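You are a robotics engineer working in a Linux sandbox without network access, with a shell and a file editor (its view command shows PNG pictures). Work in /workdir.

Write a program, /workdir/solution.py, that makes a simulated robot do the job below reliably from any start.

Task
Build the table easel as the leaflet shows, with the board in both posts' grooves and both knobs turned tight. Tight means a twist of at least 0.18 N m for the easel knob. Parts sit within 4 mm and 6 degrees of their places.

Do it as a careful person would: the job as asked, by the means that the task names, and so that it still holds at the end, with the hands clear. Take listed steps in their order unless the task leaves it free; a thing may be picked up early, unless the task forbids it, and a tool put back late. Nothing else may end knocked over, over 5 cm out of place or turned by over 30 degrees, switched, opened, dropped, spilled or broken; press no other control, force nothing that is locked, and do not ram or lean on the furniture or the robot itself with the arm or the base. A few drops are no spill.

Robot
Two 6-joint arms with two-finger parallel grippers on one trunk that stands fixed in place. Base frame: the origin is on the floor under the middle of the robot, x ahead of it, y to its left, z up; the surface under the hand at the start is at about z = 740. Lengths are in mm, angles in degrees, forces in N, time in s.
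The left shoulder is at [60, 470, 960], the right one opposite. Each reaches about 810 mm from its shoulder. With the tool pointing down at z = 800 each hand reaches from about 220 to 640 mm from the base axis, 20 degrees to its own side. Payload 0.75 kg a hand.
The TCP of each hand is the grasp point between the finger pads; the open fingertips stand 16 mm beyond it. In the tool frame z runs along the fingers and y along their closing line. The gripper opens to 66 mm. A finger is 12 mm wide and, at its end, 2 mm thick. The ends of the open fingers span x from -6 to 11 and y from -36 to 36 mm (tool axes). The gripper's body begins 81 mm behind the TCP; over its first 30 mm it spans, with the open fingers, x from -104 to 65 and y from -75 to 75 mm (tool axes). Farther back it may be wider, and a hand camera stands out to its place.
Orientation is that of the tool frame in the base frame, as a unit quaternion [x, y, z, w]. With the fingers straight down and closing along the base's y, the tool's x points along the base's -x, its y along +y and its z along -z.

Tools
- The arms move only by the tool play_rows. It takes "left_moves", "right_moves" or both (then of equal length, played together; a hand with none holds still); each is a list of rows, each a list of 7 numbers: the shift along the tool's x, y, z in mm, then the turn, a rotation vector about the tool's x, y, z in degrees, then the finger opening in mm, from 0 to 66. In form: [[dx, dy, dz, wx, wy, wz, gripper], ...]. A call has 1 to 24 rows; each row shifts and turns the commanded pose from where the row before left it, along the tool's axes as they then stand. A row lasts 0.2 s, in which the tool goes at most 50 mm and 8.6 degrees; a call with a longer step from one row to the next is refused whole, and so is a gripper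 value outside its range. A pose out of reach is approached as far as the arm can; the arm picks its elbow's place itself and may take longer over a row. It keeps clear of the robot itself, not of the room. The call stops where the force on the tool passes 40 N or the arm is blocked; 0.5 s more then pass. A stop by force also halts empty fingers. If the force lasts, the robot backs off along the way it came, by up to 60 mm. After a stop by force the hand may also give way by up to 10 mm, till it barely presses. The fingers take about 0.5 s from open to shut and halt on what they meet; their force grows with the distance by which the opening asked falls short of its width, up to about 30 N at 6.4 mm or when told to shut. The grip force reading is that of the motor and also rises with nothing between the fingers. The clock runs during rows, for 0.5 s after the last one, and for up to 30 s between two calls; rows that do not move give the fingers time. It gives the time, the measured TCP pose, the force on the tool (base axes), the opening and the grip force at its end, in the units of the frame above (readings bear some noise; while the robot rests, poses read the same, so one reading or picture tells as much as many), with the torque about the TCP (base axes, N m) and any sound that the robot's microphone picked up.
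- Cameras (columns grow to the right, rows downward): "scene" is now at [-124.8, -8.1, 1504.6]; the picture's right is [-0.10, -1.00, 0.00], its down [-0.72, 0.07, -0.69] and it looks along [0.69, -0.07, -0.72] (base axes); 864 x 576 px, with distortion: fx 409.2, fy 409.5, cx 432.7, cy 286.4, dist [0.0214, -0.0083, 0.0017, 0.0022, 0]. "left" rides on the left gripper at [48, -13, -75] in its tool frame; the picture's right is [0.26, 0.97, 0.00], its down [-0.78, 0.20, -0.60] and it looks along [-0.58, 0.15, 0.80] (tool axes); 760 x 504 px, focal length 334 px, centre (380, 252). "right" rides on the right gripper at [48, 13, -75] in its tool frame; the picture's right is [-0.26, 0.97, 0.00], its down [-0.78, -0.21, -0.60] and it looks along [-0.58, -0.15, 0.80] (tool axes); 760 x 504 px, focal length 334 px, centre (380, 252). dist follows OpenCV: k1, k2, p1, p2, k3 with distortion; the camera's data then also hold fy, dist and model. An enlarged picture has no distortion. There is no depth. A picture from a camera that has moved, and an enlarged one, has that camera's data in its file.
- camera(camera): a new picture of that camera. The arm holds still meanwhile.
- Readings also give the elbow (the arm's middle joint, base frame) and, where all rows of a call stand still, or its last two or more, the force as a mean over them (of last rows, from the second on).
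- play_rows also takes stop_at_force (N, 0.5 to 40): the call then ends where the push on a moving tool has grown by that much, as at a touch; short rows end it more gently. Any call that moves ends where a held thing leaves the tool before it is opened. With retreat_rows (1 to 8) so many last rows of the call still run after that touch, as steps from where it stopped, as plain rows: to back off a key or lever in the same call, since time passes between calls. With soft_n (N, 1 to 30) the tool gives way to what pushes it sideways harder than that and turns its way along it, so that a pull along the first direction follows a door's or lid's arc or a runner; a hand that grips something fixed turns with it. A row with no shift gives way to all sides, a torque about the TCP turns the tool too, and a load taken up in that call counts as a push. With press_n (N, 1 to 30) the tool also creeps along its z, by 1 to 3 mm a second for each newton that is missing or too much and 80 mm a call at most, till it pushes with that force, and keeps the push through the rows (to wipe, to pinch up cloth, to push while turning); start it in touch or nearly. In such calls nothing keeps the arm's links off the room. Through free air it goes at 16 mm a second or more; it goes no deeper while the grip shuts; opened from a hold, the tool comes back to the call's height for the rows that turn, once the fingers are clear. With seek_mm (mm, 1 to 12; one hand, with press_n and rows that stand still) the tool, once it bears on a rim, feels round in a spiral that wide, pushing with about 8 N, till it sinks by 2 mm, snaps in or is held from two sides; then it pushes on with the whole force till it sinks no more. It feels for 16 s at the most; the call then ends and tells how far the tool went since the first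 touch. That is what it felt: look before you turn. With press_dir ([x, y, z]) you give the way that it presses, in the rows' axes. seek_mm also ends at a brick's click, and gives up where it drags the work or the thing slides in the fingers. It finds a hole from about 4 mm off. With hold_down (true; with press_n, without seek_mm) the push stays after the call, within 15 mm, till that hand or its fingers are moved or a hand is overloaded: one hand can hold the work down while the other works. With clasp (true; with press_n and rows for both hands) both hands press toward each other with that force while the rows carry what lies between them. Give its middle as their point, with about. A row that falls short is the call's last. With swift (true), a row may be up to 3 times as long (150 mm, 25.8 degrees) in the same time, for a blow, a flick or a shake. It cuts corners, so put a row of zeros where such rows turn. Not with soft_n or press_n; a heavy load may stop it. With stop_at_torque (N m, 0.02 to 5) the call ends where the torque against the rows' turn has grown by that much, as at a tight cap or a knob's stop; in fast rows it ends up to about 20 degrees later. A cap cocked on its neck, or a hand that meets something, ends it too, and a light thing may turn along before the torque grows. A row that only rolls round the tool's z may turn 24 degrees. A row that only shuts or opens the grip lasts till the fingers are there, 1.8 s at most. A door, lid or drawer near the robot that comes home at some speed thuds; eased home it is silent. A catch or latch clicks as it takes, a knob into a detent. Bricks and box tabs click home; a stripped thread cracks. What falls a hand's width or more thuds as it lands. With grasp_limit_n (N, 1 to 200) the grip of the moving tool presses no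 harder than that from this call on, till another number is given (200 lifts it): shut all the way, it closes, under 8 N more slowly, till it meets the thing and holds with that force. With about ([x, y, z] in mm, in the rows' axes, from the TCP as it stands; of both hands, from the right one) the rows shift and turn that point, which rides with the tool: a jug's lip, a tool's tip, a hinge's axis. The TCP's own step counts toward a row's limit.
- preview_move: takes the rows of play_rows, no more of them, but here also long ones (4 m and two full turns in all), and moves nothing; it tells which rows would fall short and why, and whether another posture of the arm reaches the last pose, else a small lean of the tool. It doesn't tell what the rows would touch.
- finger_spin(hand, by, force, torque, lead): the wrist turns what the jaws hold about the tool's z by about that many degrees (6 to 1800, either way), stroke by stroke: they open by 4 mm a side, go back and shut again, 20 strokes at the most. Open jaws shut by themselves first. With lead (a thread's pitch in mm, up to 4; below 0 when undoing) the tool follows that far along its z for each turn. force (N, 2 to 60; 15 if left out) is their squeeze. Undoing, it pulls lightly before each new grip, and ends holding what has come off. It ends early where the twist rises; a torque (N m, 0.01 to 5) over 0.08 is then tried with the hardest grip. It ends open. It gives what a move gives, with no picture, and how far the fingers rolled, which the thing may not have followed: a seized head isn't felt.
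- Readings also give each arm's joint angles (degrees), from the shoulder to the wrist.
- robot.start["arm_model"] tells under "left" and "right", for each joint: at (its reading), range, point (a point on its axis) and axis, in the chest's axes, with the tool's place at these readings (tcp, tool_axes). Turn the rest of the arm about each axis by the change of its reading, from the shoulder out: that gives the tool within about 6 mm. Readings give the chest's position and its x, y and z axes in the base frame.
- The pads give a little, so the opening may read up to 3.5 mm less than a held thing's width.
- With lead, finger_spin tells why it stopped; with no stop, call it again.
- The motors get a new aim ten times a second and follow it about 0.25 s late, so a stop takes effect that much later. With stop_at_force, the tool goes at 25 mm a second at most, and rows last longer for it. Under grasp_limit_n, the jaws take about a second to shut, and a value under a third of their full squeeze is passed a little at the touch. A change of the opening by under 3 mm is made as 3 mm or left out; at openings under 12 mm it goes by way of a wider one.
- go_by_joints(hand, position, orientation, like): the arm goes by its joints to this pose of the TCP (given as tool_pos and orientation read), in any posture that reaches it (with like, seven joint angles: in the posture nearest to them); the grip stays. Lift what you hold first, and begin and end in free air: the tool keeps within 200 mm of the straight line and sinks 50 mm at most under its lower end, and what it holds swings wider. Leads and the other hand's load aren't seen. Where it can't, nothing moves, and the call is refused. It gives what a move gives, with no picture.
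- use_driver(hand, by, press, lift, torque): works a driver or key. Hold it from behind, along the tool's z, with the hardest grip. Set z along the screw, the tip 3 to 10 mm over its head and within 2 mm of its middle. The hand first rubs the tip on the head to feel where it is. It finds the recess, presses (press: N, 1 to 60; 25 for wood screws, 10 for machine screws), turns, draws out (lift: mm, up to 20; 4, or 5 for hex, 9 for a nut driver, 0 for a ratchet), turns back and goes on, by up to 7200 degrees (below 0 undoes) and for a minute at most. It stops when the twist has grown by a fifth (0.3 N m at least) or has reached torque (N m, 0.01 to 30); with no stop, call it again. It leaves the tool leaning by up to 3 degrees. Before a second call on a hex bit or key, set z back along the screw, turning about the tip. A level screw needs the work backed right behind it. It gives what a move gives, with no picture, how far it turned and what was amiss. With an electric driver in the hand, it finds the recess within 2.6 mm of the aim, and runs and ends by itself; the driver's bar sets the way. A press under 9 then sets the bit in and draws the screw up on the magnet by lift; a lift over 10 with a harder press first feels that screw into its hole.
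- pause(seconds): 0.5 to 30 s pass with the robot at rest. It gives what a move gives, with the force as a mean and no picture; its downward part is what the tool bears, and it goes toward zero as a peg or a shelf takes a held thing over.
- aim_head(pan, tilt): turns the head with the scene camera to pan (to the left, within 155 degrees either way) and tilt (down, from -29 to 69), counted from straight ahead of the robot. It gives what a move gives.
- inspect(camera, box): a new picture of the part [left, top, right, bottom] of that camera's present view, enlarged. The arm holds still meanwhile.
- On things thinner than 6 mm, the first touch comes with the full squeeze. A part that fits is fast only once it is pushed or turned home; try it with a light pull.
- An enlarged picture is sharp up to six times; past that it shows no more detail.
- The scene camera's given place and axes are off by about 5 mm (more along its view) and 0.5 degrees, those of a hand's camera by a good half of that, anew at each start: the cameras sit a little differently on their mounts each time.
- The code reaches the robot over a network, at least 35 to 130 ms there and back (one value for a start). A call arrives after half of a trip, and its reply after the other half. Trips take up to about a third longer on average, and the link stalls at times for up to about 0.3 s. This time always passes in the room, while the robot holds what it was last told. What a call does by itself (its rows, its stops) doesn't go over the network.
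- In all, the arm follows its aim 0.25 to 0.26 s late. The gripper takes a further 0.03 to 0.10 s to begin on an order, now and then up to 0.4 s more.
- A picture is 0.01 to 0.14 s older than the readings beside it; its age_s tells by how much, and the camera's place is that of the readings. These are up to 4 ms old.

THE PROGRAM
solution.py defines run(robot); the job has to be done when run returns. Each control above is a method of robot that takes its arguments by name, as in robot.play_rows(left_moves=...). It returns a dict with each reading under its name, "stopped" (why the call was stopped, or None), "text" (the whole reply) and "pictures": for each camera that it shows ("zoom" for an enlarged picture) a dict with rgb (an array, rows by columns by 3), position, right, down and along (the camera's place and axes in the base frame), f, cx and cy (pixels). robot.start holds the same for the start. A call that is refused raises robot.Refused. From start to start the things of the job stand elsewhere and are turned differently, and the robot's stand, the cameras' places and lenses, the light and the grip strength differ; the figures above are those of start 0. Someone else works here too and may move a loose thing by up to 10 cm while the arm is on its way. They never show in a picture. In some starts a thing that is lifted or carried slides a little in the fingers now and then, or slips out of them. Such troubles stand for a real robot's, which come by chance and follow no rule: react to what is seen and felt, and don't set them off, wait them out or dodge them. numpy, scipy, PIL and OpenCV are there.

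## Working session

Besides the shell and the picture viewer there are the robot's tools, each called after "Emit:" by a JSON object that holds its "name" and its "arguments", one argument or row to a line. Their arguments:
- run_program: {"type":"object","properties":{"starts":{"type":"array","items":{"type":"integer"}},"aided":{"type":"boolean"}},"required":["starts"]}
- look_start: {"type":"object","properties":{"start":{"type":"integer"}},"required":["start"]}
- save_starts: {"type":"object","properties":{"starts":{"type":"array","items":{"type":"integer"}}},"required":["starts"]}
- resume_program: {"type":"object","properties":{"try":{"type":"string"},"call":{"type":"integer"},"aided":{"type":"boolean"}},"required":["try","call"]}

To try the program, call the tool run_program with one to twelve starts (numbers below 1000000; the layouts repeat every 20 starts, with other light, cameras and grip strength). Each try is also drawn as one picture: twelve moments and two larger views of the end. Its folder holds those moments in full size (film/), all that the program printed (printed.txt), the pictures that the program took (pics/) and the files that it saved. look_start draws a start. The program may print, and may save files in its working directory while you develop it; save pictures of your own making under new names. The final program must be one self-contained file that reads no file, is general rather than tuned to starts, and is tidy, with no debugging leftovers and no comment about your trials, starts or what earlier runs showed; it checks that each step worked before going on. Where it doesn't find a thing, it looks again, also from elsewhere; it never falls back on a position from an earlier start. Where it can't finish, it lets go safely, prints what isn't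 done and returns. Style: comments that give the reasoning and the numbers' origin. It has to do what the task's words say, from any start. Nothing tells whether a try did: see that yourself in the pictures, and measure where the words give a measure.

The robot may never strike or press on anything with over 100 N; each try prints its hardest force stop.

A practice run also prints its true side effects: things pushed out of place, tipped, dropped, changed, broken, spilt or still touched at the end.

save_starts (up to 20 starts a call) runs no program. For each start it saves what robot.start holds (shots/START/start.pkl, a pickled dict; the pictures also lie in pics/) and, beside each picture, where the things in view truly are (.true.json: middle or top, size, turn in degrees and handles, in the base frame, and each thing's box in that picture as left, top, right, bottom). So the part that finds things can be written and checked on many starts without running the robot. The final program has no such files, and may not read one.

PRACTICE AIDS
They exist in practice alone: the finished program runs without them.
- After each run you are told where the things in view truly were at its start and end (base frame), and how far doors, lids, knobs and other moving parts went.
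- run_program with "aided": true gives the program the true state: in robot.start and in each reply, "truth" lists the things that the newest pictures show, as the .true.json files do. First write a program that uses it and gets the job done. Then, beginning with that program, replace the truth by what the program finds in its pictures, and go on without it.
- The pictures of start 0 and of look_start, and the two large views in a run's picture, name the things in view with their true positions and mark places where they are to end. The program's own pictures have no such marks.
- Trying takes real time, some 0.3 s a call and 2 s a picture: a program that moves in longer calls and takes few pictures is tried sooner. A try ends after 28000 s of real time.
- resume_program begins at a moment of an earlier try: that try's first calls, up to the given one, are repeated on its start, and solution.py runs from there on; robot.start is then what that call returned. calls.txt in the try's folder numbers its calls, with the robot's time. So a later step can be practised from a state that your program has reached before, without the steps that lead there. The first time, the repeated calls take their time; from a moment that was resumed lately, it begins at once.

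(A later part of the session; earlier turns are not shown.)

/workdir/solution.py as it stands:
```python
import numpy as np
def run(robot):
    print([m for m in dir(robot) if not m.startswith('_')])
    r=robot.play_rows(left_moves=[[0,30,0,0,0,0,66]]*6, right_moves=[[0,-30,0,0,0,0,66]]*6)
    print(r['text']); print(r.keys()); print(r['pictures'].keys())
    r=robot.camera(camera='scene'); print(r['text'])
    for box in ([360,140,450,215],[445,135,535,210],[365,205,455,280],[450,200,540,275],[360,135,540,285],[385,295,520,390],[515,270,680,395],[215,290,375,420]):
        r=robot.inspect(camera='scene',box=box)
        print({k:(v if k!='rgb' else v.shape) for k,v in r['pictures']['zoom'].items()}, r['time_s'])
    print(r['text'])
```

Emit:
{"name": "run_program", "arguments": {
  "starts": [0],
  "aided": true
}}

```text
start 0: the program crashed; ended at 2 s after 3 calls; force stops 0; side effects: none; picture: runs/002_start0/film.png
truly, at the start (base frame, mm): easel base middle [418.0, -96.0, 755.0], turned -93.0 degrees; roll fork middle [348.0, 205.0, 750.0], turned -91.0 degrees; grooved post middle [462.0, -314.0, 755.0], turned -51.0 degrees; water cup middle [355.0, 338.0, 771.0], turned -95.0 degrees; roll fork middle [342.0, 137.0, 750.0], turned -98.0 degrees; grooved post middle [462.0, -368.0, 755.0], turned -51.0 degrees; water cup middle [349.0, 266.0, 771.0], turned -95.0 degrees; easel board middle [501.0, 225.0, 758.0], turned -95.0 degrees; easel rail middle [462.0, -426.0, 750.0], turned 1.0 degrees; paper roll middle [458.0, -504.0, 767.0], turned 1.0 degrees; easel knob middle [309.0, -349.0, 754.0], turned 91.0 degrees; easel knob middle [310.0, -429.0, 754.0], turned 91.0 degrees; easel tray middle [441.0, 230.0, 748.0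], turned -95.0 degrees; easel tray middle [432.0, -418.0, 752.0], turned -89.0 degrees; leaflet middle [758.0, -142.0, 873.0], turned -85.0 degrees
truly, at the end (base frame, mm): easel base middle [418.0, -96.0, 755.0], turned -93.0 degrees; roll fork middle [348.0, 205.0, 750.0], turned -91.0 degrees; grooved post middle [462.0, -314.0, 755.0], turned -51.0 degrees; water cup middle [355.0, 338.0, 771.0], turned -95.0 degrees; roll fork middle [342.0, 137.0, 750.0], turned -98.0 degrees; grooved post middle [462.0, -368.0, 755.0], turned -51.0 degrees; water cup middle [349.0, 266.0, 771.0], turned -95.0 degrees; easel board middle [501.0, 225.0, 758.0], turned -95.0 degrees; easel rail middle [462.0, -426.0, 750.0], turned 1.0 degrees; paper roll middle [458.0, -504.0, 767.0], turned 1.0 degrees; easel knob middle [309.0, -349.0, 754.0], turned 91.0 degrees; easel knob middle [310.0, -429.0, 754.0], turned 91.0 degrees; easel tray middle [432.0, -418.0, 752.0], turned -89.0 degrees; easel tray middle [441.0, 230.0, 748.0], turned -95.0 degrees
['Refused', 'start']
time_s: 1.8
left_tool_pos: [330.4, 303.1, 1019.9]
left_orientation: [0.0, 1.0, 0.004, -0.01]
left_wrist_force: [5.8, -4.8, 1.8]
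left_moment: [-0.01, 0.12, 0.11]
left_grip_width: 66.0
left_gripper_force: 0.1
left_joint angles: [31.6, -6.5, 0.0, 105.1, 0.1, 82.6, 31.5]
left_elbow: [81.8, 457.2, 1265.1]
right_tool_pos: [384.4, -397.6, 1014.8]
right_orientation: [0.0, 1.0, -0.002, -0.011]
right_wrist_force: [8.1, 2.4, 2.1]
right_moment: [-0.1, 0.11, -0.1]
right_grip_width: 66.0
right_gripper_force: 0.0
right_joint angles: [12.5, -3.5, 0.0, 102.8, 0.1, 82.0, 12.4]
right_elbow: [99.9, -461.0, 1262.9]
left joints allow a turn about the tool's z of: [200.0, -140.0]
right joints allow a turn about the tool's z of: [160.0, -180.0]
chest position: [-0.1, 0.0, 960.1]
chest axes: [[1.0, 0.0, 0.0], [0.0, 1.0, 0.0], [0.0, 0.0, 1.0]]
head pan, tilt: [-5.6, 46.3]
dict_keys(['stopped', 'text', 'time_s', 'left_tool_pos', 'left_orientation', 'left_wrist_force', 'left_moment', 'left_grip_width', 'left_gripper_force', 'left_joint angles', 'left_elbow', 'right_tool_pos', 'right_orientation', 'right_wrist_force', 'right_moment', 'right_grip_width', 'right_gripper_force', 'right_joint angles', 'right_elbow', "left joints allow a turn about the tool's z of", "right joints allow a turn about the tool's z of", 'chest position', 'chest axes', 'head pan, tilt', 'truth', 'pictures'])
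dict_keys([])
taken
Traceback (most recent call last):
  File "solution.py", line 9, in run
    print({k:(v if k!='rgb' else v.shape) for k,v in r['pictures']['zoom'].items()}, r['time_s'])
                                                                                     ~^^^^^^^^^^
KeyError: 'time_s'
```

```bash
cd /workdir; sed -i "s/, r\['time_s'\])/, r.keys())/" solution.py; ls -R runs | head -40; cat runs/002_start0/calls.txt
```

```text
runs:
002_start0

runs/002_start0:
calls.txt
film
film.png
pics
printed.txt
solution.py

runs/002_start0/film:
00_0s.png
01_0s.png
02_0s.png
03_2s.png
04_2s.png
05_2s.png
06_2s.png
07_2s.png
08_2s.png
09_2s.png
10_2s.png
11_2s.png

runs/002_start0/pics:
000_left.json
000_left.png
000_right.json
000_right.png
000_scene.json
000_scene.png
002_scene.json
002_scene.png
003_zoom.json
003_zoom.png
1 1.8 s play_rows
2 1.9 s camera
3 2.0 s inspect
```

Emit:
{"name": "run_program", "arguments": {
  "starts": [0],
  "aided": true
}}

```text
start 0: the program ran to its end; ended at 3 s after 10 calls; force stops 0; side effects: none; picture: runs/003_start0/film.png
truly, at the start (base frame, mm): easel base middle [418.0, -96.0, 755.0], turned -93.0 degrees; roll fork middle [348.0, 205.0, 750.0], turned -91.0 degrees; grooved post middle [462.0, -314.0, 755.0], turned -51.0 degrees; water cup middle [355.0, 338.0, 771.0], turned -95.0 degrees; roll fork middle [342.0, 137.0, 750.0], turned -98.0 degrees; grooved post middle [462.0, -368.0, 755.0], turned -51.0 degrees; water cup middle [349.0, 266.0, 771.0], turned -95.0 degrees; easel board middle [501.0, 225.0, 758.0], turned -95.0 degrees; easel rail middle [462.0, -426.0, 750.0], turned 1.0 degrees; paper roll middle [458.0, -504.0, 767.0], turned 1.0 degrees; easel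 knob middle [309.0, -349.0, 754.0], turned 91.0 degrees; easel knob middle [310.0, -429.0, 754.0], turned 91.0 degrees; easel tray middle [441.0, 230.0, 748.0], turned -95.0 degrees; easel tray middle [432.0, -418.0, 752.0], turned -89.0 degrees; leaflet middle [758.0, -142.0, 873.0], turned -85.0 degrees
truly, at the end (base frame, mm): easel base middle [418.0, -96.0, 755.0], turned -93.0 degrees; roll fork middle [348.0, 205.0, 750.0], turned -91.0 degrees; grooved post middle [462.0, -314.0, 755.0], turned -51.0 degrees; water cup middle [355.0, 338.0, 771.0], turned -95.0 degrees; roll fork middle [342.0, 137.0, 750.0], turned -98.0 degrees; grooved post middle [462.0, -368.0, 755.0], turned -51.0 degrees; water cup middle [349.0, 266.0, 771.0], turned -95.0 degrees; easel board middle [501.0, 225.0, 758.0], turned -95.0 degrees; easel rail middle [462.0, -426.0, 750.0], turned 1.0 degrees; paper roll middle [458.0, -504.0, 767.0], turned 1.0 degrees; easel knob middle [309.0, -349.0, 754.0], turned 91.0 degrees; easel knob middle [310.0, -429.0, 754.0], turned 91.0 degrees; easel tray middle [432.0, -418.0, 752.0], turned -89.0 degrees; easel tray middle [441.0, 230.0, 748.0], turned -95.0 degrees
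: array([-0.0974, -0.9952,  0.    ]), 'down': array([-0.7201,  0.0704, -0.6903]), 'along': array([ 0.687 , -0.0672, -0.7235]), 'f': 3146.2, 'cx': -7.1, 'cy': 1161.7, 'age_s': 0.047, 'rgb': (576, 864, 3)} dict_keys(['stopped', 'text', '7.69 times; it has an f, cx and cy of its own', 'truth', 'pictures'])
{'position': array([-124.8,   -8.1, 1504.6]), 'right': array([-0.0974, -0.9952,  0.    ]), 'down': array([-0.7201,  0.0704, -0.6903]), 'along': array([ 0.687 , -0.0672, -0.7235]), 'f': 3142.8, 'cx': 606.7, 'cy': 625.1, 'age_s': 0.046, 'rgb': (576, 864, 3)} dict_keys(['stopped', 'text', '7.68 times; it has an f, cx and cy of its own', 'truth', 'pictures'])
{'position': array([-124.8,   -8.1, 1504.6]), 'right': array([-0.0974, -0.9952,  0.    ]), 'down': array([-0.7201,  0.0704, -0.6903]), 'along': array([ 0.687 , -0.0672, -0.7235]), 'f': 3146.2, 'cx': -45.5, 'cy': 663.3, 'age_s': 0.036, 'rgb': (576, 864, 3)} dict_keys(['stopped', 'text', '7.69 times; it has an f, cx and cy of its own', 'truth', 'pictures'])
{'position': array([-124.8,   -8.1, 1504.6]), 'right': array([-0.0974, -0.9952,  0.    ]), 'down': array([-0.7201,  0.0704, -0.6903]), 'along': array([ 0.687 , -0.0672, -0.7235]), 'f': 1573.0, 'cx': 366.1, 'cy': 581.1, 'age_s': 0.026, 'rgb': (576, 864, 3)} dict_keys(['stopped', 'text', '3.84 times; it has an f, cx and cy of its own', 'truth', 'pictures'])
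{'position': array([-124.8,   -8.1, 1504.6]), 'right': array([-0.0974, -0.9952,  0.    ]), 'down': array([-0.7201,  0.0704, -0.6903]), 'along': array([ 0.687 , -0.0672, -0.7235]), 'f': 2488.7, 'cx': 312.3, 'cy': -52.3, 'age_s': 0.025, 'rgb': (576, 864, 3)} dict_keys(['stopped', 'text', '6.08 times; it has an f, cx and cy of its own', 'truth', 'pictures'])
{'position': array([-124.8,   -8.1, 1504.6]), 'right': array([-0.0974, -0.9952,  0.    ]), 'down': array([-0.7201,  0.0704, -0.6903]), 'along': array([ 0.687 , -0.0672, -0.7235]), 'f': 1893.0, 'cx': -323.7, 'cy': 76.2, 'age_s': 0.035, 'rgb': (576, 864, 3)} dict_keys(['stopped', 'text', '4.63 times; it has an f, cx and cy of its own', 'truth', 'pictures'])
{'position': array([-124.8,   -8.1, 1504.6]), 'right': array([-0.0974, -0.9952,  0.    ]), 'down': array([-0.7201,  0.0704, -0.6903]), 'along': array([ 0.687 , -0.0672, -0.7235]), 'f': 1818.1, 'cx': 1042.6, 'cy': -15.1, 'age_s': 0.024, 'rgb': (576, 864, 3)} dict_keys(['stopped', 'text', '4.44 times; it has an f, cx and cy of its own', 'truth', 'pictures'])
4.44 times; it has an f, cx and cy of its own
```

```bash
cd /workdir; ls runs/003_start0/pics; python3 -c "
import cv2, numpy as np
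p='runs/003_start0/pics/%03d_zoom.png'
ims=[cv2.imread(p%i) for i in range(3,7)]
cv2.imwrite('dev/a.png',np.vstack([np.hstack(ims[:2]),np.hstack(ims[2:])]))
ims=[cv2.imread(p%i) for i in range(7,11)]
cv2.imwrite('dev/b.png',np.vstack([np.hstack(ims[:2]),np.hstack(ims[2:])]))
"
```

```text
000_left.json
000_left.png
000_right.json
000_right.png
000_scene.json
000_scene.png
002_scene.json
002_scene.png
003_zoom.json
003_zoom.png
004_zoom.json
004_zoom.png
005_zoom.json
005_zoom.png
006_zoom.json
006_zoom.png
007_zoom.json
007_zoom.png
008_zoom.json
008_zoom.png
009_zoom.json
009_zoom.png
010_zoom.json
010_zoom.png
```

View /workdir/dev/a.png

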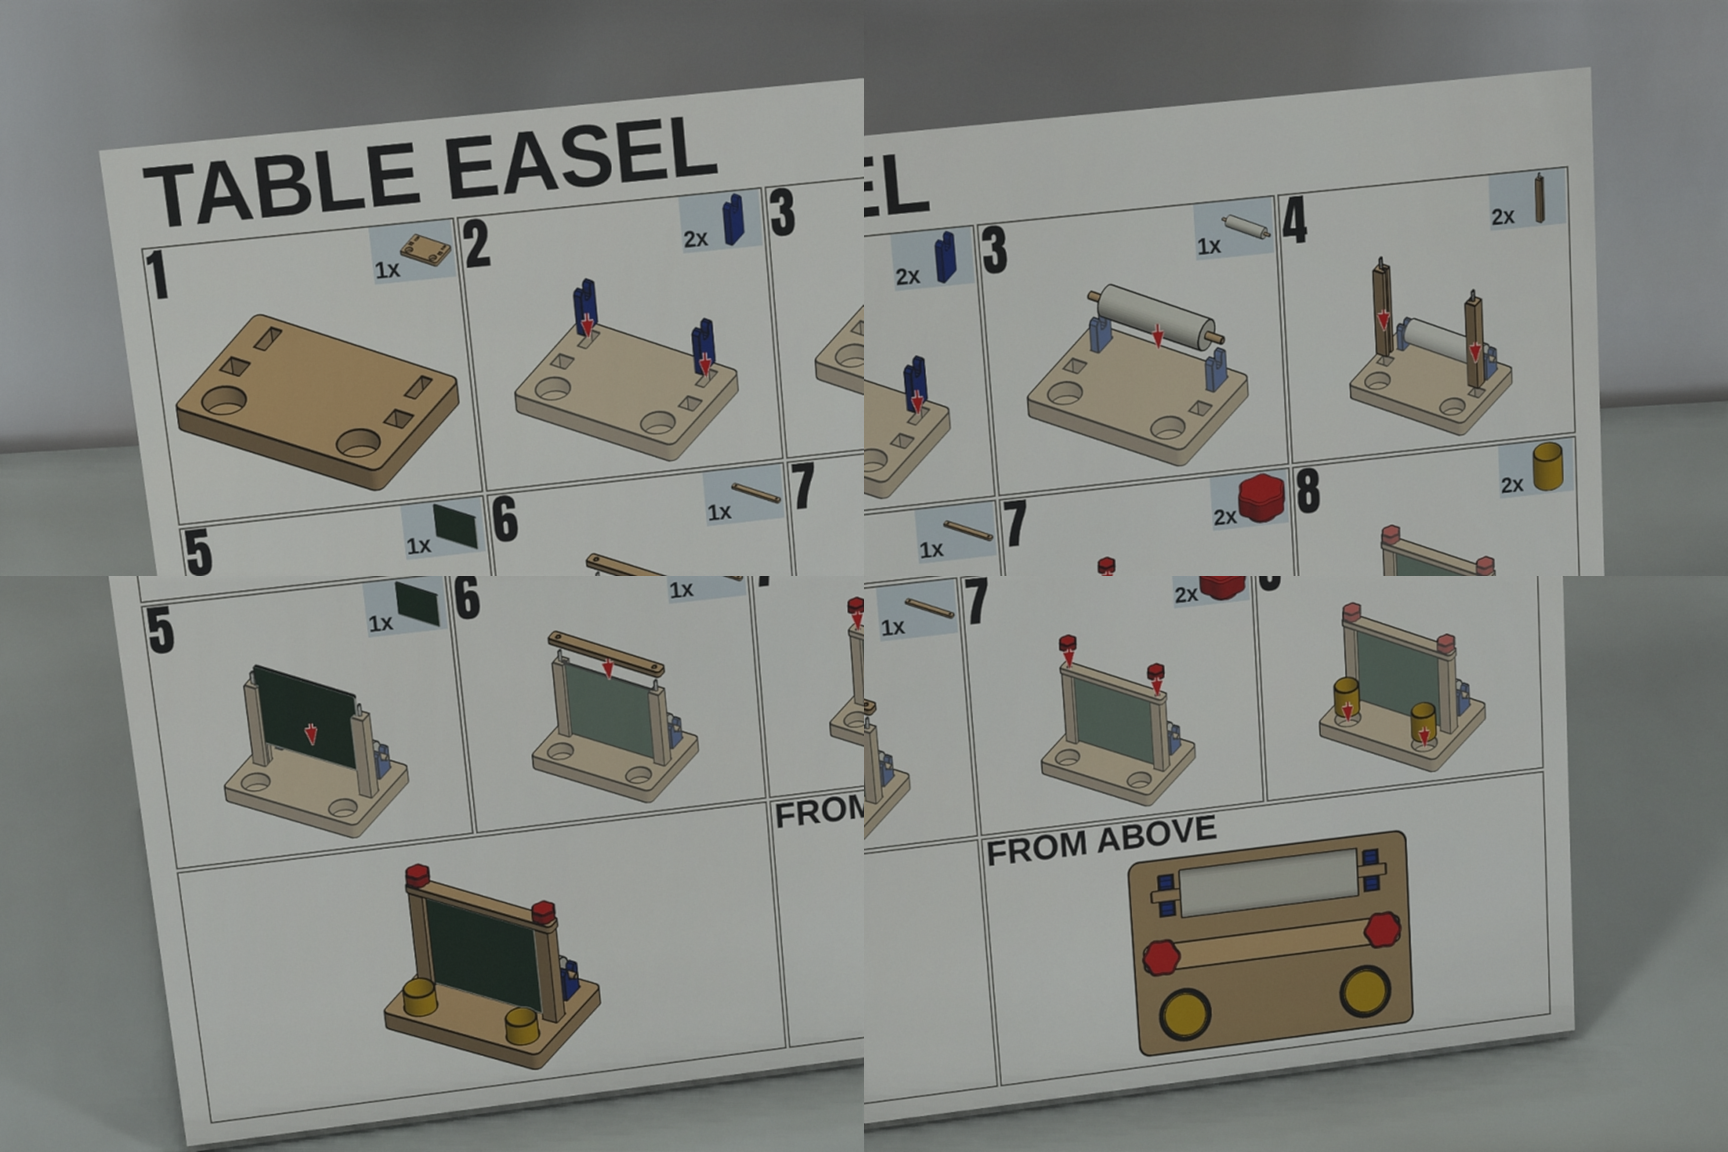

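View /workdir/dev/b.png

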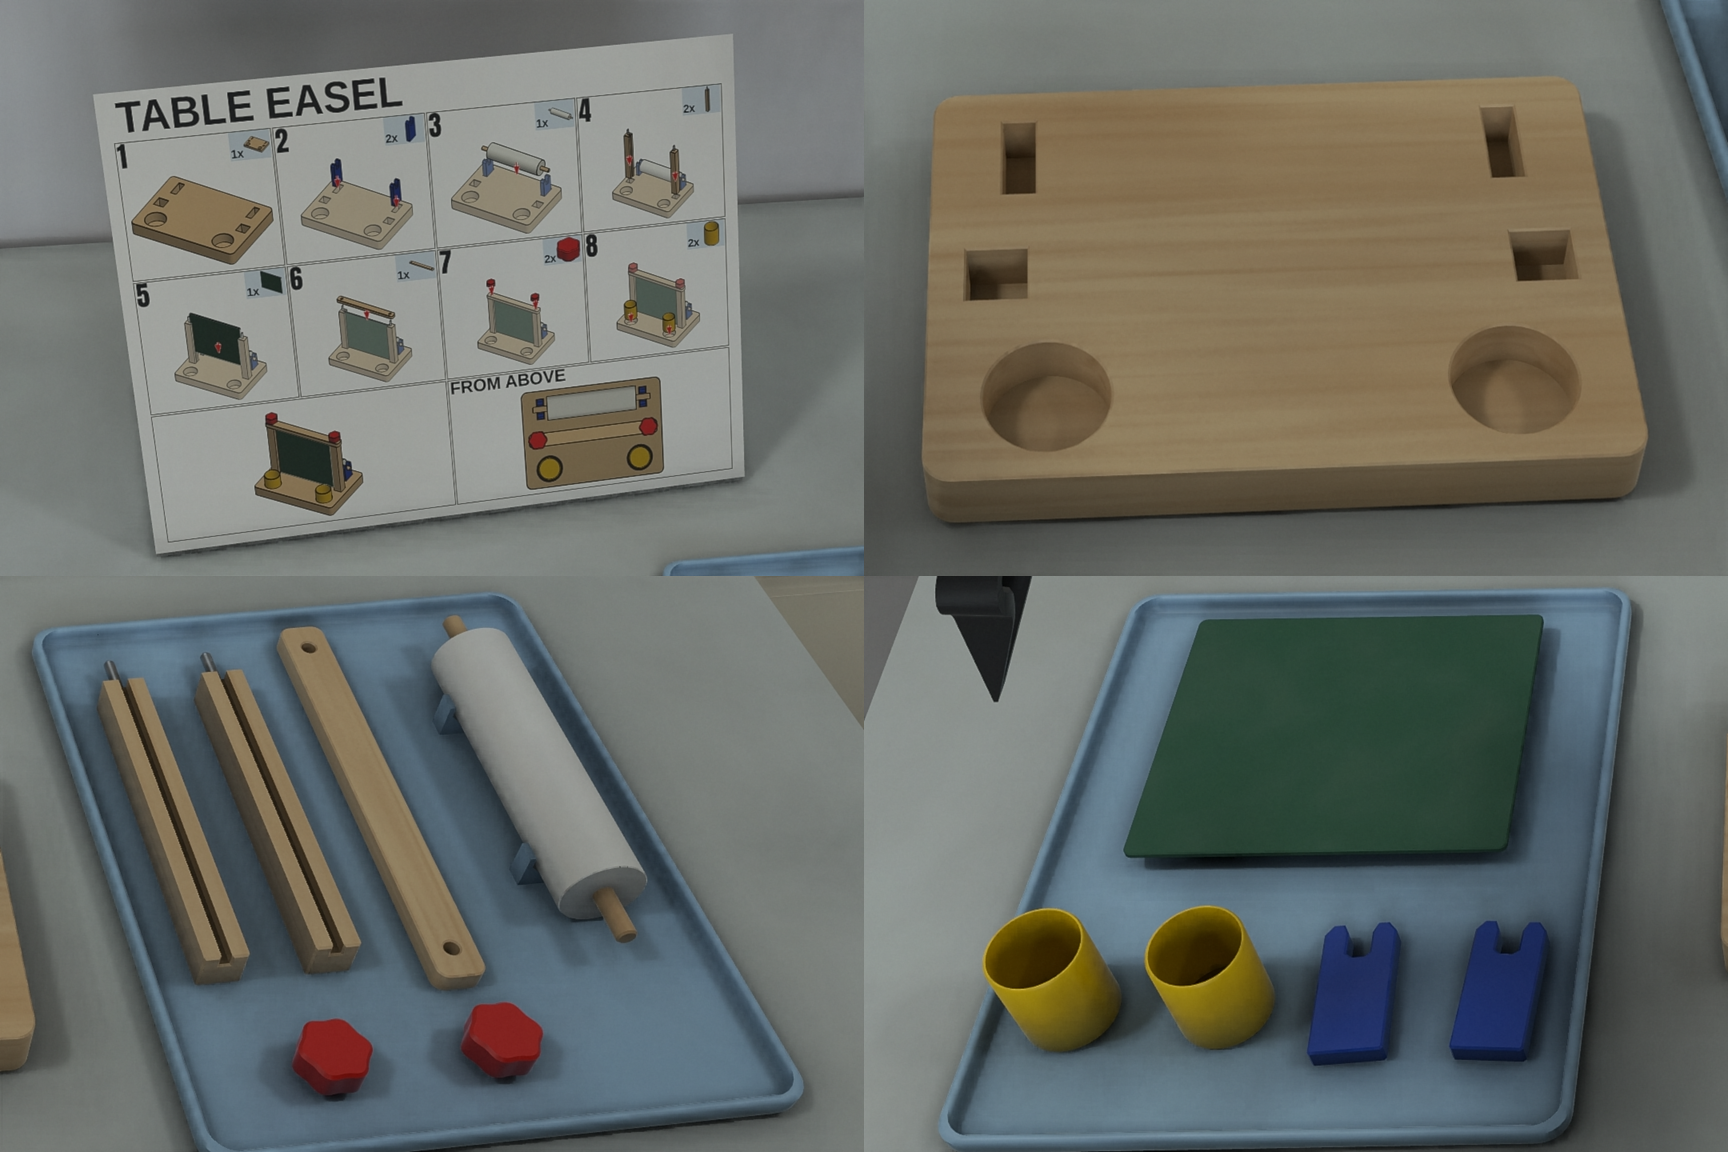

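```bash
cd /workdir; cat > dev/chk.py <<'EOF'
import pickle, numpy as np
from scipy.spatial.transform import Rotation as Ro
np.set_printoptions(precision=2,suppress=True,linewidth=200)
for i in range(20):
    d=pickle.load(open(f'shots/{i}/start.pkl','rb'))
    p=d['pictures']['scene']
    s=f"{i} sc {p['position']} f{p['f']} {p.get('model')} {p['rgb'].shape[:2]} chest{d['chest position'][2]} "
    for h in('left','right'):
        p=d['pictures'][h]; R=Ro.from_quat(d[h+'_orientation']).as_matrix()
        s+=f"| {R.T@(p['position']-d[h+'_tool_pos'])} {R.T@p['along']} f{p['f']} {p.get('model')} "
    print(s)
EOF
python3 dev/chk.py
cat > dev/rect.py <<'EOF'
import cv2, json, numpy as np
def load(p):
    c=json.load(open(p+'.json')); c['rgb']=cv2.imread(p+'.png'); return c
def rect(c,o,yaw,z,W,H,s):
    R=np.array([c['right'],c['down'],c['along']])
    u,v=np.meshgrid((np.arange(int(W*s))-W*s/2)/s,-(np.arange(int(H*s))-H*s/2)/s)
    a=np.radians(yaw)
    P=np.stack([o[0]+u*np.cos(a)-v*np.sin(a),o[1]+u*np.sin(a)+v*np.cos(a),np.full_like(u,z)],-1)
    q=(P-c['position'])@R.T
    return cv2.remap(c['rgb'],(q[...,0]/q[...,2]*c['f']+c['cx']).astype('f4'),(q[...,1]/q[...,2]*c['f']+c['cy']).astype('f4'),cv2.INTER_CUBIC)
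if __name__=='__main__':
    c=load('runs/003_start0/pics/008_zoom')
    cv2.imwrite('dev/a.png',rect(c,(418,-96),-93,770,300,220,5))
EOF
python3 dev/rect.py
```

```text
0 sc [-124.8   -8.1 1504.6] f409.2 radial (576, 864) chest960.1 | [ 47.44 -13.2  -74.15] [-0.58  0.15  0.8 ] f333.6 None | [ 49.21  12.6  -73.78] [-0.58 -0.15  0.8 ] f333.6 None 
1 sc [-136.5    6.4 1489.1] f409.3 radial (576, 864) chest960.0 | [ 47.62 -11.65 -74.37] [-0.58  0.15  0.8 ] f333.6 None | [ 48.24  11.71 -73.37] [-0.58 -0.15  0.8 ] f333.6 None 
2 sc [-130.4   -6.3 1496.1] f436.1 radial (576, 864) chest960.1 | [ 47.54 -12.94 -74.59] [-0.58  0.15  0.8 ] f333.6 None | [ 49.33  12.6  -73.73] [-0.58 -0.15  0.8 ] f333.6 None 
3 sc [-142.4   -1.4 1482.9] f357.8 radial (576, 864) chest960.1 | [ 47.19 -13.44 -74.64] [-0.58  0.15  0.8 ] f333.6 None | [ 49.03  12.71 -73.79] [-0.58 -0.15  0.8 ] f333.6 None 
4 sc [-138.8   -4.3 1486.4] f345.4 radial (576, 864) chest960.1 | [ 48.29 -13.8  -74.21] [-0.58  0.15  0.8 ] f333.6 None | [ 48.95  13.56 -73.87] [-0.58 -0.15  0.8 ] f333.6 None 
5 sc [-124.   -10.6 1506.3] f413.0 radial (576, 864) chest959.9 | [ 47.12 -12.6  -74.36] [-0.58  0.15  0.8 ] f333.6 None | [ 48.76  12.51 -73.73] [-0.58 -0.15  0.8 ] f333.6 None 
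6 sc [-130.3   24.6 1501.3] f350.6 radial (576, 864) chest959.9 | [ 48.62 -13.7  -74.61] [-0.58  0.15  0.8 ] f333.6 None | [ 48.22  13.6  -73.81] [-0.58 -0.15  0.8 ] f333.6 None 
7 sc [-126.5   -9.6 1502. ] f413.9 radial (576, 864) chest960.1 | [ 49.22 -12.45 -74.45] [-0.58  0.15  0.8 ] f333.6 None | [ 47.21  13.1  -73.76] [-0.58 -0.15  0.8 ] f333.6 None 
8 sc [-140.7   10.5 1485.1] f352.0 radial (576, 864) chest959.9 | [ 49.12 -13.7  -74.29] [-0.58  0.15  0.8 ] f333.6 None | [ 47.82  13.6  -73.62] [-0.58 -0.15  0.8 ] f333.6 None 
9 sc [-124.6    8.8 1504.9] f384.8 radial (576, 864) chest960.0 | [ 48.27 -11.4  -74.48] [-0.58  0.15  0.8 ] f333.6 None | [ 47.76  11.86 -73.46] [-0.58 -0.15  0.8 ] f333.6 None 
10 sc [-131.    -9.8 1495.8] f329.4 radial (576, 864) chest960.0 | [ 47.07 -13.39 -74.38] [-0.58  0.15  0.8 ] f333.6 None | [ 49.29  12.81 -73.72] [-0.58 -0.15  0.8 ] f333.6 None 
11 sc [-144.     8.7 1482. ] f346.8 radial (576, 864) chest959.9 | [ 48.64 -12.25 -74.21] [-0.58  0.15  0.8 ] f333.6 None | [ 47.76  12.24 -74.17] [-0.58 -0.15  0.8 ] f333.6 None 
12 sc [-130.5   -1.8 1495.7] f376.3 radial (576, 864) chest959.9 | [ 48.1  -14.2  -74.66] [-0.58  0.15  0.8 ] f333.6 None | [ 48.85  13.22 -73.5 ] [-0.58 -0.15  0.8 ] f333.6 None 
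13 sc [-135.2  -10.8 1490.9] f382.2 radial (576, 864) chest960.0 | [ 48.19 -13.9  -74.36] [-0.58  0.15  0.8 ] f333.6 None | [ 48.47  13.55 -73.59] [-0.58 -0.15  0.8 ] f333.6 None 
14 sc [-132.4   -1.1 1493.3] f389.0 radial (576, 864) chest960.1 | [ 48.19 -13.9  -74.31] [-0.58  0.15  0.8 ] f333.6 None | [ 48.4   13.85 -73.92] [-0.58 -0.16  0.8 ] f333.6 None 
15 sc [-134.4   -4.8 1491.1] f351.9 radial (576, 864) chest960.0 | [ 46.74 -13.89 -74.53] [-0.58  0.15  0.8 ] f333.6 None | [ 49.35  12.67 -73.55] [-0.58 -0.15  0.8 ] f333.6 None 
16 sc [-135.4   11.8 1490.9] f432.5 radial (576, 864) chest959.9 | [ 48.54 -14.05 -74.34] [-0.58  0.15  0.8 ] f333.6 None | [ 48.45  13.56 -73.77] [-0.58 -0.15  0.8 ] f333.6 None 
17 sc [-142.3    2.9 1483. ] f416.5 radial (576, 864) chest959.9 | [ 47.22 -11.9  -74.06] [-0.58  0.15  0.8 ] f333.6 None | [ 48.64  11.67 -73.29] [-0.58 -0.15  0.8 ] f333.6 None 
18 sc [-121.8  -13.  1510.8] f335.8 radial (576, 864) chest960.0 | [ 49.52 -12.9  -74.43] [-0.58  0.15  0.8 ] f333.6 None | [ 47.11  13.35 -73.67] [-0.58 -0.15  0.8 ] f333.6 None 
19 sc [-122.1   -3.7 1508.7] f370.9 radial (576, 864) chest960.2 | [ 47.84 -11.35 -74.17] [-0.58  0.15  0.8 ] f333.6 None | [ 48.11  11.56 -73.4 ] [-0.58 -0.15  0.8 ] f333.6 None 
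```

View /workdir/dev/a.png

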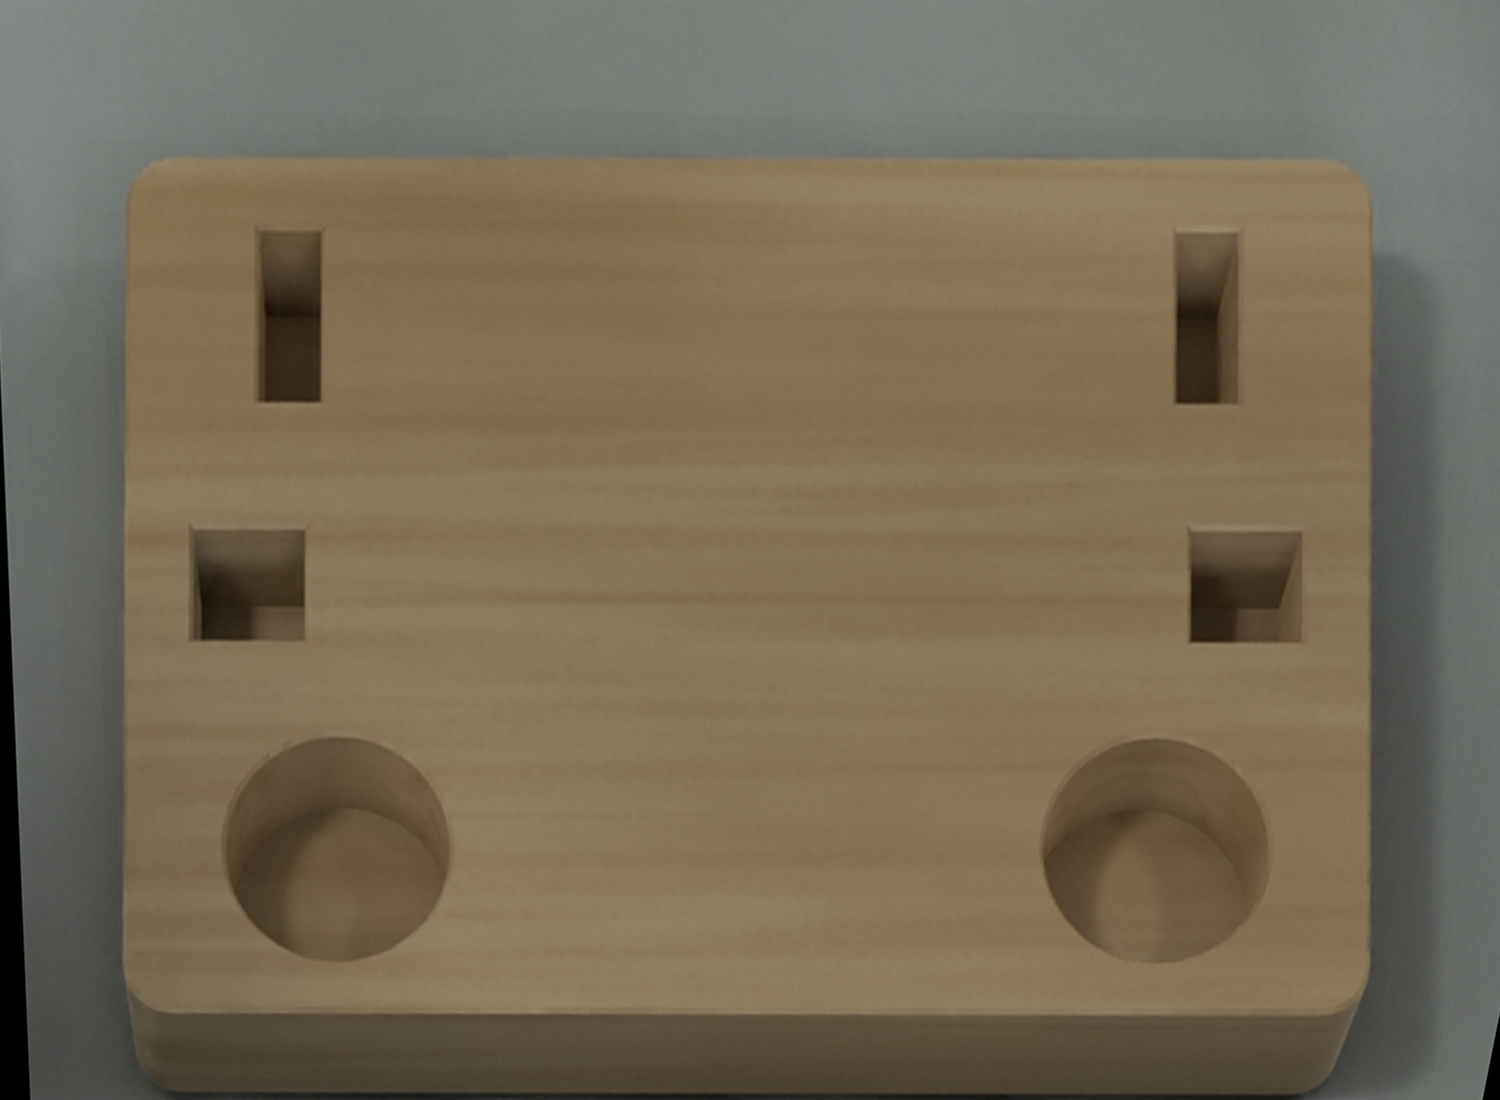

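```bash
cd /workdir; cat > solution.py <<'EOF'
import numpy as np, time
from scipy.spatial.transform import Rotation as Ro
np.set_printoptions(precision=1,suppress=True,linewidth=200)
def show(r,h,tag=''):
    print(tag,r['time_s'],np.array(r[h+'_tool_pos']),Ro.from_quat(r[h+'_orientation']).as_euler('xyz',degrees=True),np.array(r[h+'_wrist_force']),np.array(r[h+'_joint angles']),r['stopped'])
def run(robot):
    t0=time.time()
    show(robot.start,'right','start')
    for i in range(2): show(robot.play_rows(right_moves=[[0,0,0,0,0,0,66]]),'right','zero')
    for i in range(6): show(robot.play_rows(right_moves=[[0,1,0,0,0,0,66]]),'right','y+1')
    for i in range(8): show(robot.play_rows(right_moves=[[0,-1,0,0,0,0,66]]),'right','y-1')
    for i in range(4): show(robot.play_rows(right_moves=[[0,0,2,0,0,0,66]]),'right','z+2')
    for i in range(6): show(robot.play_rows(right_moves=[[0,0,-2,0,0,0,66]]),'right','z-2')
    show(robot.pause(seconds=3),'right','pause')
    print('wall',time.time()-t0)
    r=robot.preview_move(right_moves=[[0,0,20,0,0,0,66],[-500,0,0,0,0,0,66]]); print(r['text'], r.keys())
    r=robot.go_by_joints(hand='right',position=[330,-100,1050],orientation=[0,1,0,0]); show(r,'right','gbj')
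    r=robot.go_by_joints(hand='left',position=[330,350,1050],orientation=[0,1,0,0]); show(r,'left','gbj')
    print('wall',time.time()-t0)
    r=robot.camera(camera='scene')
    print('wall',time.time()-t0)
EOF
```

```text
(no output)
```

Emit:
{"name": "run_program", "arguments": {
  "starts": [0]
}}

```text
start 0: the program ran to its end; ended at 27 s after 31 calls; force stops 0; side effects: none; picture: runs/004_start0/film.png
truly, at the start (base frame, mm): easel base middle [418.0, -96.0, 755.0], turned -93.0 degrees; roll fork middle [348.0, 205.0, 750.0], turned -91.0 degrees; grooved post middle [462.0, -314.0, 755.0], turned -51.0 degrees; water cup middle [355.0, 338.0, 771.0], turned -95.0 degrees; roll fork middle [342.0, 137.0, 750.0], turned -98.0 degrees; grooved post middle [462.0, -368.0, 755.0], turned -51.0 degrees; water cup middle [349.0, 266.0, 771.0], turned -95.0 degrees; easel board middle [501.0, 225.0, 758.0], turned -95.0 degrees; easel rail middle [462.0, -426.0, 750.0], turned 1.0 degrees; paper roll middle [458.0, -504.0, 767.0], turned 1.0 degrees; easel knob middle [309.0, -349.0, 754.0], turned 91.0 degrees; easel knob middle [310.0, -429.0, 754.0], turned 91.0 degrees; easel tray middle [441.0, 230.0, 748.0], turned -95.0 degrees; easel tray middle [432.0, -418.0, 752.0], turned -89.0 degrees; leaflet middle [758.0, -142.0, 873.0], turned -85.0 degrees
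truly, at the end (base frame, mm): easel base middle [418.0, -96.0, 755.0], turned -93.0 degrees; roll fork middle [348.0, 205.0, 750.0], turned -91.0 degrees; grooved post middle [462.0, -314.0, 755.0], turned -51.0 degrees; water cup middle [355.0, 338.0, 771.0], turned -95.0 degrees; roll fork middle [342.0, 137.0, 750.0], turned -98.0 degrees; grooved post middle [462.0, -368.0, 755.0], turned -51.0 degrees; water cup middle [349.0, 266.0, 771.0], turned -95.0 degrees; easel board middle [501.0, 225.0, 758.0], turned -95.0 degrees; easel rail middle [462.0, -426.0, 750.0], turned 1.0 degrees; paper roll middle [458.0, -504.0, 767.0], turned 1.0 degrees; easel knob middle [309.0, -349.0, 754.0], turned 91.0 degrees; easel knob middle [310.0, -429.0, 754.0], turned 91.0 degrees; easel tray middle [441.0, 230.0, 748.0], turned -95.0 degrees; easel tray middle [432.0, -418.0, 752.0], turned -89.0 degrees
6 -5.7 -4.5] [37.9 11.1  0.  84.6  0.2 85.6 37.5] None
y-1 8.6 [ 383.6 -217.6 1013.3] [-179.4   -1.  -179.7] [ 0.1 -0.4  0.9] [37.9 11.1  0.  84.6  0.2 85.5 37.5] None
y-1 9.4 [ 383.7 -217.6 1013.3] [-179.4   -1.  -179.7] [2.  1.7 0.2] [37.9 11.1  0.  84.6  0.2 85.5 37.5] None
y-1 10.2 [ 383.9 -217.4 1013.3] [-179.4   -0.9 -179.7] [5.2 4.8 3.2] [37.9 11.1  0.  84.6  0.2 85.4 37.5] None
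y-1 11.0 [ 383.8 -217.9 1012.7] [-179.4   -1.  -179.7] [5.6 6.1 2.7] [37.9 11.1  0.  84.7  0.2 85.4 37.5] None
y-1 11.8 [ 383.9 -219.  1010.8] [-179.3   -1.1 -179.8] [7.4 7.4 2.9] [37.7 11.1  0.  85.1  0.2 85.2 37.4] None
y-1 12.6 [ 383.7 -219.4 1010.3] [-179.2   -1.1 -179.8] [7.9 7.7 1.8] [37.7 11.1  0.  85.2  0.2 85.1 37.4] None
z+2 13.4 [ 383.5 -219.9 1008.8] [-179.2   -1.1 -179.7] [7.9 8.  2.3] [37.6 11.1  0.  85.6  0.2 84.8 37.3] None
z+2 14.2 [ 383.8 -219.5 1007.6] [-179.3   -1.  -179.7] [7.1 5.4 2.8] [37.6 11.1  0.  85.8  0.2 84.5 37.3] None
z+2 14.9 [ 384.  -219.7 1006.2] [-179.4   -1.  -179.7] [6.9 6.1 2.9] [37.6 11.1  0.  86.   0.2 84.2 37.3] None
z+2 15.7 [ 384.  -219.6 1004.7] [-179.4   -1.  -179.7] [6.2 6.1 2.4] [37.6 11.1  0.  86.3  0.2 83.8 37.3] None
z-2 16.5 [ 383.5 -220.1 1004.7] [-179.3   -1.1 -179.7] [ 2.5  2.2 -0.3] [37.6 11.   0.  86.3  0.2 83.9 37.3] None
z-2 17.3 [ 382.7 -220.8 1005.1] [-179.1   -1.4 -179.8] [ 0.4  0.9 -3.6] [37.6 11.   0.  86.3  0.2 84.3 37.3] None
z-2 18.1 [ 381.8 -221.6 1005.1] [-179.    -1.6 -179.8] [-1.6 -1.8 -4.4] [37.6 11.   0.  86.3  0.2 84.6 37.3] None
z-2 18.9 [ 380.9 -222.2 1005.4] [-178.7   -2.  -179.8] [-0.9 -1.  -4.9] [37.6 11.   0.  86.3  0.2 85.  37.3] None
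z-2 19.7 [ 381.2 -222.1 1007.5] [-178.7   -1.8 -179.8] [-1.7 -0.6 -4.8] [37.6 11.   0.  85.9  0.2 85.3 37.3] None
z-2 20.5 [ 381.2 -221.8 1010.2] [-178.7   -1.7 -179.8] [-1.4 -1.7 -5.4] [37.6 11.   0.  85.4  0.2 85.9 37.3] None
pause 24.1 [ 381.8 -221.8 1011.5] [-178.9   -1.7 -179.8] [ 2.5  1.3 -2.6] [37.6 10.9  0.  85.2  0.2 85.9 37.3] None
wall 13.223472833633423
right hand would fall short: row 2 (row 2: the arm is stretched; short by 329.0 mm and 0.0 degrees; no clear posture reaches the last pose from here) dict_keys(['stopped', 'text', 'right hand would fall short', 'pictures'])
gbj 25.3 [ 328.4 -101.8 1040.5] [-179.1   -0.9 -179.3] [ -8.3 -10.7  -5.3] [53.8 20.4  0.  65.7  0.2 95.1 53.1] None
gbj 26.6 [ 330.3  348.2 1043.7] [ 179.7   -1.  -180. ] [ 6.9 -3.7  2. ] [ 24.2 -11.    0.  105.3   0.1  86.9  24.1] None
wall 15.024675369262695
wall 15.827907800674438
```

```bash
cd /workdir; cat $(ls -d runs/* | tail -1)/printed.txt
```

```text
start 0.0 [ 383.7 -220.2 1013.5] [-179.3   -1.1 -179.7] [1.3 0.9 0.5] [37.6 10.8  0.  85.   0.1 85.5 37.3] None
zero 0.8 [ 383.9 -220.  1013.5] [-179.4   -1.  -179.7] [1.5 2.9 1.9] [37.6 10.8  0.  85.   0.1 85.4 37.3] None
zero 1.6 [ 383.9 -220.  1013.5] [-179.4   -1.  -179.7] [2.3 1.3 1.3] [37.6 10.8  0.  85.   0.1 85.4 37.3] None
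y+1 2.4 [ 383.8 -220.1 1013.5] [-179.4   -1.  -179.7] [-2.4 -2.2 -2.9] [37.6 10.8  0.  85.   0.1 85.4 37.3] None
y+1 3.1 [ 383.8 -220.  1013.5] [-179.4   -1.  -179.7] [-3.  -2.6 -0.4] [37.6 10.8  0.  85.   0.1 85.4 37.3] None
y+1 3.9 [ 383.5 -220.1 1013.6] [-179.3   -1.1 -179.7] [-6.1 -6.1 -3.2] [37.6 10.8  0.  85.   0.1 85.5 37.3] None
y+1 4.7 [ 382.7 -219.3 1013.6] [-179.3   -1.1 -179.7] [-6.7 -6.2 -2.9] [37.8 10.8  0.  85.   0.1 85.5 37.4] None
y+1 5.5 [ 383.2 -218.8 1013.3] [-179.3   -1.1 -179.7] [-7.9 -6.7 -3.7] [37.8 10.9  0.  84.8  0.1 85.5 37.4] None
y+1 6.3 [ 383.4 -217.9 1013.1] [-179.3   -1.1 -179.7] [-7.4 -6.6 -4.4] [37.9 11.1  0.  84.7  0.2 85.5 37.5] None
y-1 7.1 [ 383.4 -217.8 1013.2] [-179.3   -1.1 -179.7] [-4.7 -3.8 -2.1] [37.9 11.1  0.  84.6  0.2 85.5 37.5] None
y-1 7.8 [ 383.4 -217.8 1013.2] [-179.3   -1.1 -179.7] [-6.6 -5.7 -4.5] [37.9 11.1  0.  84.6  0.2 85.6 37.5] None
y-1 8.6 [ 383.6 -217.6 1013.3] [-179.4   -1.  -179.7] [ 0.1 -0.4  0.9] [37.9 11.1  0.  84.6  0.2 85.5 37.5] None
y-1 9.4 [ 383.7 -217.6 1013.3] [-179.4   -1.  -179.7] [2.  1.7 0.2] [37.9 11.1  0.  84.6  0.2 85.5 37.5] None
y-1 10.2 [ 383.9 -217.4 1013.3] [-179.4   -0.9 -179.7] [5.2 4.8 3.2] [37.9 11.1  0.  84.6  0.2 85.4 37.5] None
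y-1 11.0 [ 383.8 -217.9 1012.7] [-179.4   -1.  -179.7] [5.6 6.1 2.7] [37.9 11.1  0.  84.7  0.2 85.4 37.5] None
y-1 11.8 [ 383.9 -219.  1010.8] [-179.3   -1.1 -179.8] [7.4 7.4 2.9] [37.7 11.1  0.  85.1  0.2 85.2 37.4] None
y-1 12.6 [ 383.7 -219.4 1010.3] [-179.2   -1.1 -179.8] [7.9 7.7 1.8] [37.7 11.1  0.  85.2  0.2 85.1 37.4] None
z+2 13.4 [ 383.5 -219.9 1008.8] [-179.2   -1.1 -179.7] [7.9 8.  2.3] [37.6 11.1  0.  85.6  0.2 84.8 37.3] None
z+2 14.2 [ 383.8 -219.5 1007.6] [-179.3   -1.  -179.7] [7.1 5.4 2.8] [37.6 11.1  0.  85.8  0.2 84.5 37.3] None
z+2 14.9 [ 384.  -219.7 1006.2] [-179.4   -1.  -179.7] [6.9 6.1 2.9] [37.6 11.1  0.  86.   0.2 84.2 37.3] None
z+2 15.7 [ 384.  -219.6 1004.7] [-179.4   -1.  -179.7] [6.2 6.1 2.4] [37.6 11.1  0.  86.3  0.2 83.8 37.3] None
z-2 16.5 [ 383.5 -220.1 1004.7] [-179.3   -1.1 -179.7] [ 2.5  2.2 -0.3] [37.6 11.   0.  86.3  0.2 83.9 37.3] None
z-2 17.3 [ 382.7 -220.8 1005.1] [-179.1   -1.4 -179.8] [ 0.4  0.9 -3.6] [37.6 11.   0.  86.3  0.2 84.3 37.3] None
z-2 18.1 [ 381.8 -221.6 1005.1] [-179.    -1.6 -179.8] [-1.6 -1.8 -4.4] [37.6 11.   0.  86.3  0.2 84.6 37.3] None
z-2 18.9 [ 380.9 -222.2 1005.4] [-178.7   -2.  -179.8] [-0.9 -1.  -4.9] [37.6 11.   0.  86.3  0.2 85.  37.3] None
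z-2 19.7 [ 381.2 -222.1 1007.5] [-178.7   -1.8 -179.8] [-1.7 -0.6 -4.8] [37.6 11.   0.  85.9  0.2 85.3 37.3] None
z-2 20.5 [ 381.2 -221.8 1010.2] [-178.7   -1.7 -179.8] [-1.4 -1.7 -5.4] [37.6 11.   0.  85.4  0.2 85.9 37.3] None
pause 24.1 [ 381.8 -221.8 1011.5] [-178.9   -1.7 -179.8] [ 2.5  1.3 -2.6] [37.6 10.9  0.  85.2  0.2 85.9 37.3] None
wall 13.223472833633423
right hand would fall short: row 2 (row 2: the arm is stretched; short by 329.0 mm and 0.0 degrees; no clear posture reaches the last pose from here) dict_keys(['stopped', 'text', 'right hand would fall short', 'pictures'])
gbj 25.3 [ 328.4 -101.8 1040.5] [-179.1   -0.9 -179.3] [ -8.3 -10.7  -5.3] [53.8 20.4  0.  65.7  0.2 95.1 53.1] None
gbj 26.6 [ 330.3  348.2 1043.7] [ 179.7   -1.  -180. ] [ 6.9 -3.7  2. ] [ 24.2 -11.    0.  105.3   0.1  86.9  24.1] None
wall 15.024675369262695
wall 15.827907800674438
```

```bash
cd /workdir; cat > solution.py <<'EOF'
import numpy as np, time
from scipy.spatial.transform import Rotation as Ro
def q(z,x):
    z=np.array(z,float);z/=np.linalg.norm(z);x=np.array(x,float);x-=z*(x@z);x/=np.linalg.norm(x)
    return Ro.from_matrix(np.c_[x,np.cross(z,x),z]).as_quat().tolist()
def box(c,p,r):
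    R=np.array([c['right'],c['down'],c['along']]);v=R@(np.array(p)-c['position'])
    u=v[:2]/v[2]*c['f']+[c['cx'],c['cy']];h=r/v[2]*c['f']
    return [int(u[0]-1.5*h),int(u[1]-h),int(u[0]+1.5*h),int(u[1]+h)]
def run(robot):
    robot.go_by_joints(hand='left',position=[330,450,1050],orientation=[0,1,0,0])
    robot.aim_head(pan=0,tilt=45)
    c=robot.camera(camera='scene')['pictures']['scene']
    a=np.array(c['along']);d=np.array(c['down'])
    P=np.array(c['position'])+a*680+[0,90,0]
    for x,g in ((d,66),(-a,66),(a,66),(-a,0)):
        robot.go_by_joints(hand='right',position=P.tolist(),orientation=q([0,1,0],x))
        r=robot.play_rows(right_moves=[[0,0,0,0,0,0,g]]*3)
        print(r['right_joint angles'],r['right_grip_width'])
        robot.inspect(camera='scene',box=box(c,P-[0,100,0],115))
        robot.camera(camera='right')
EOF
```

```text
(no output)
```

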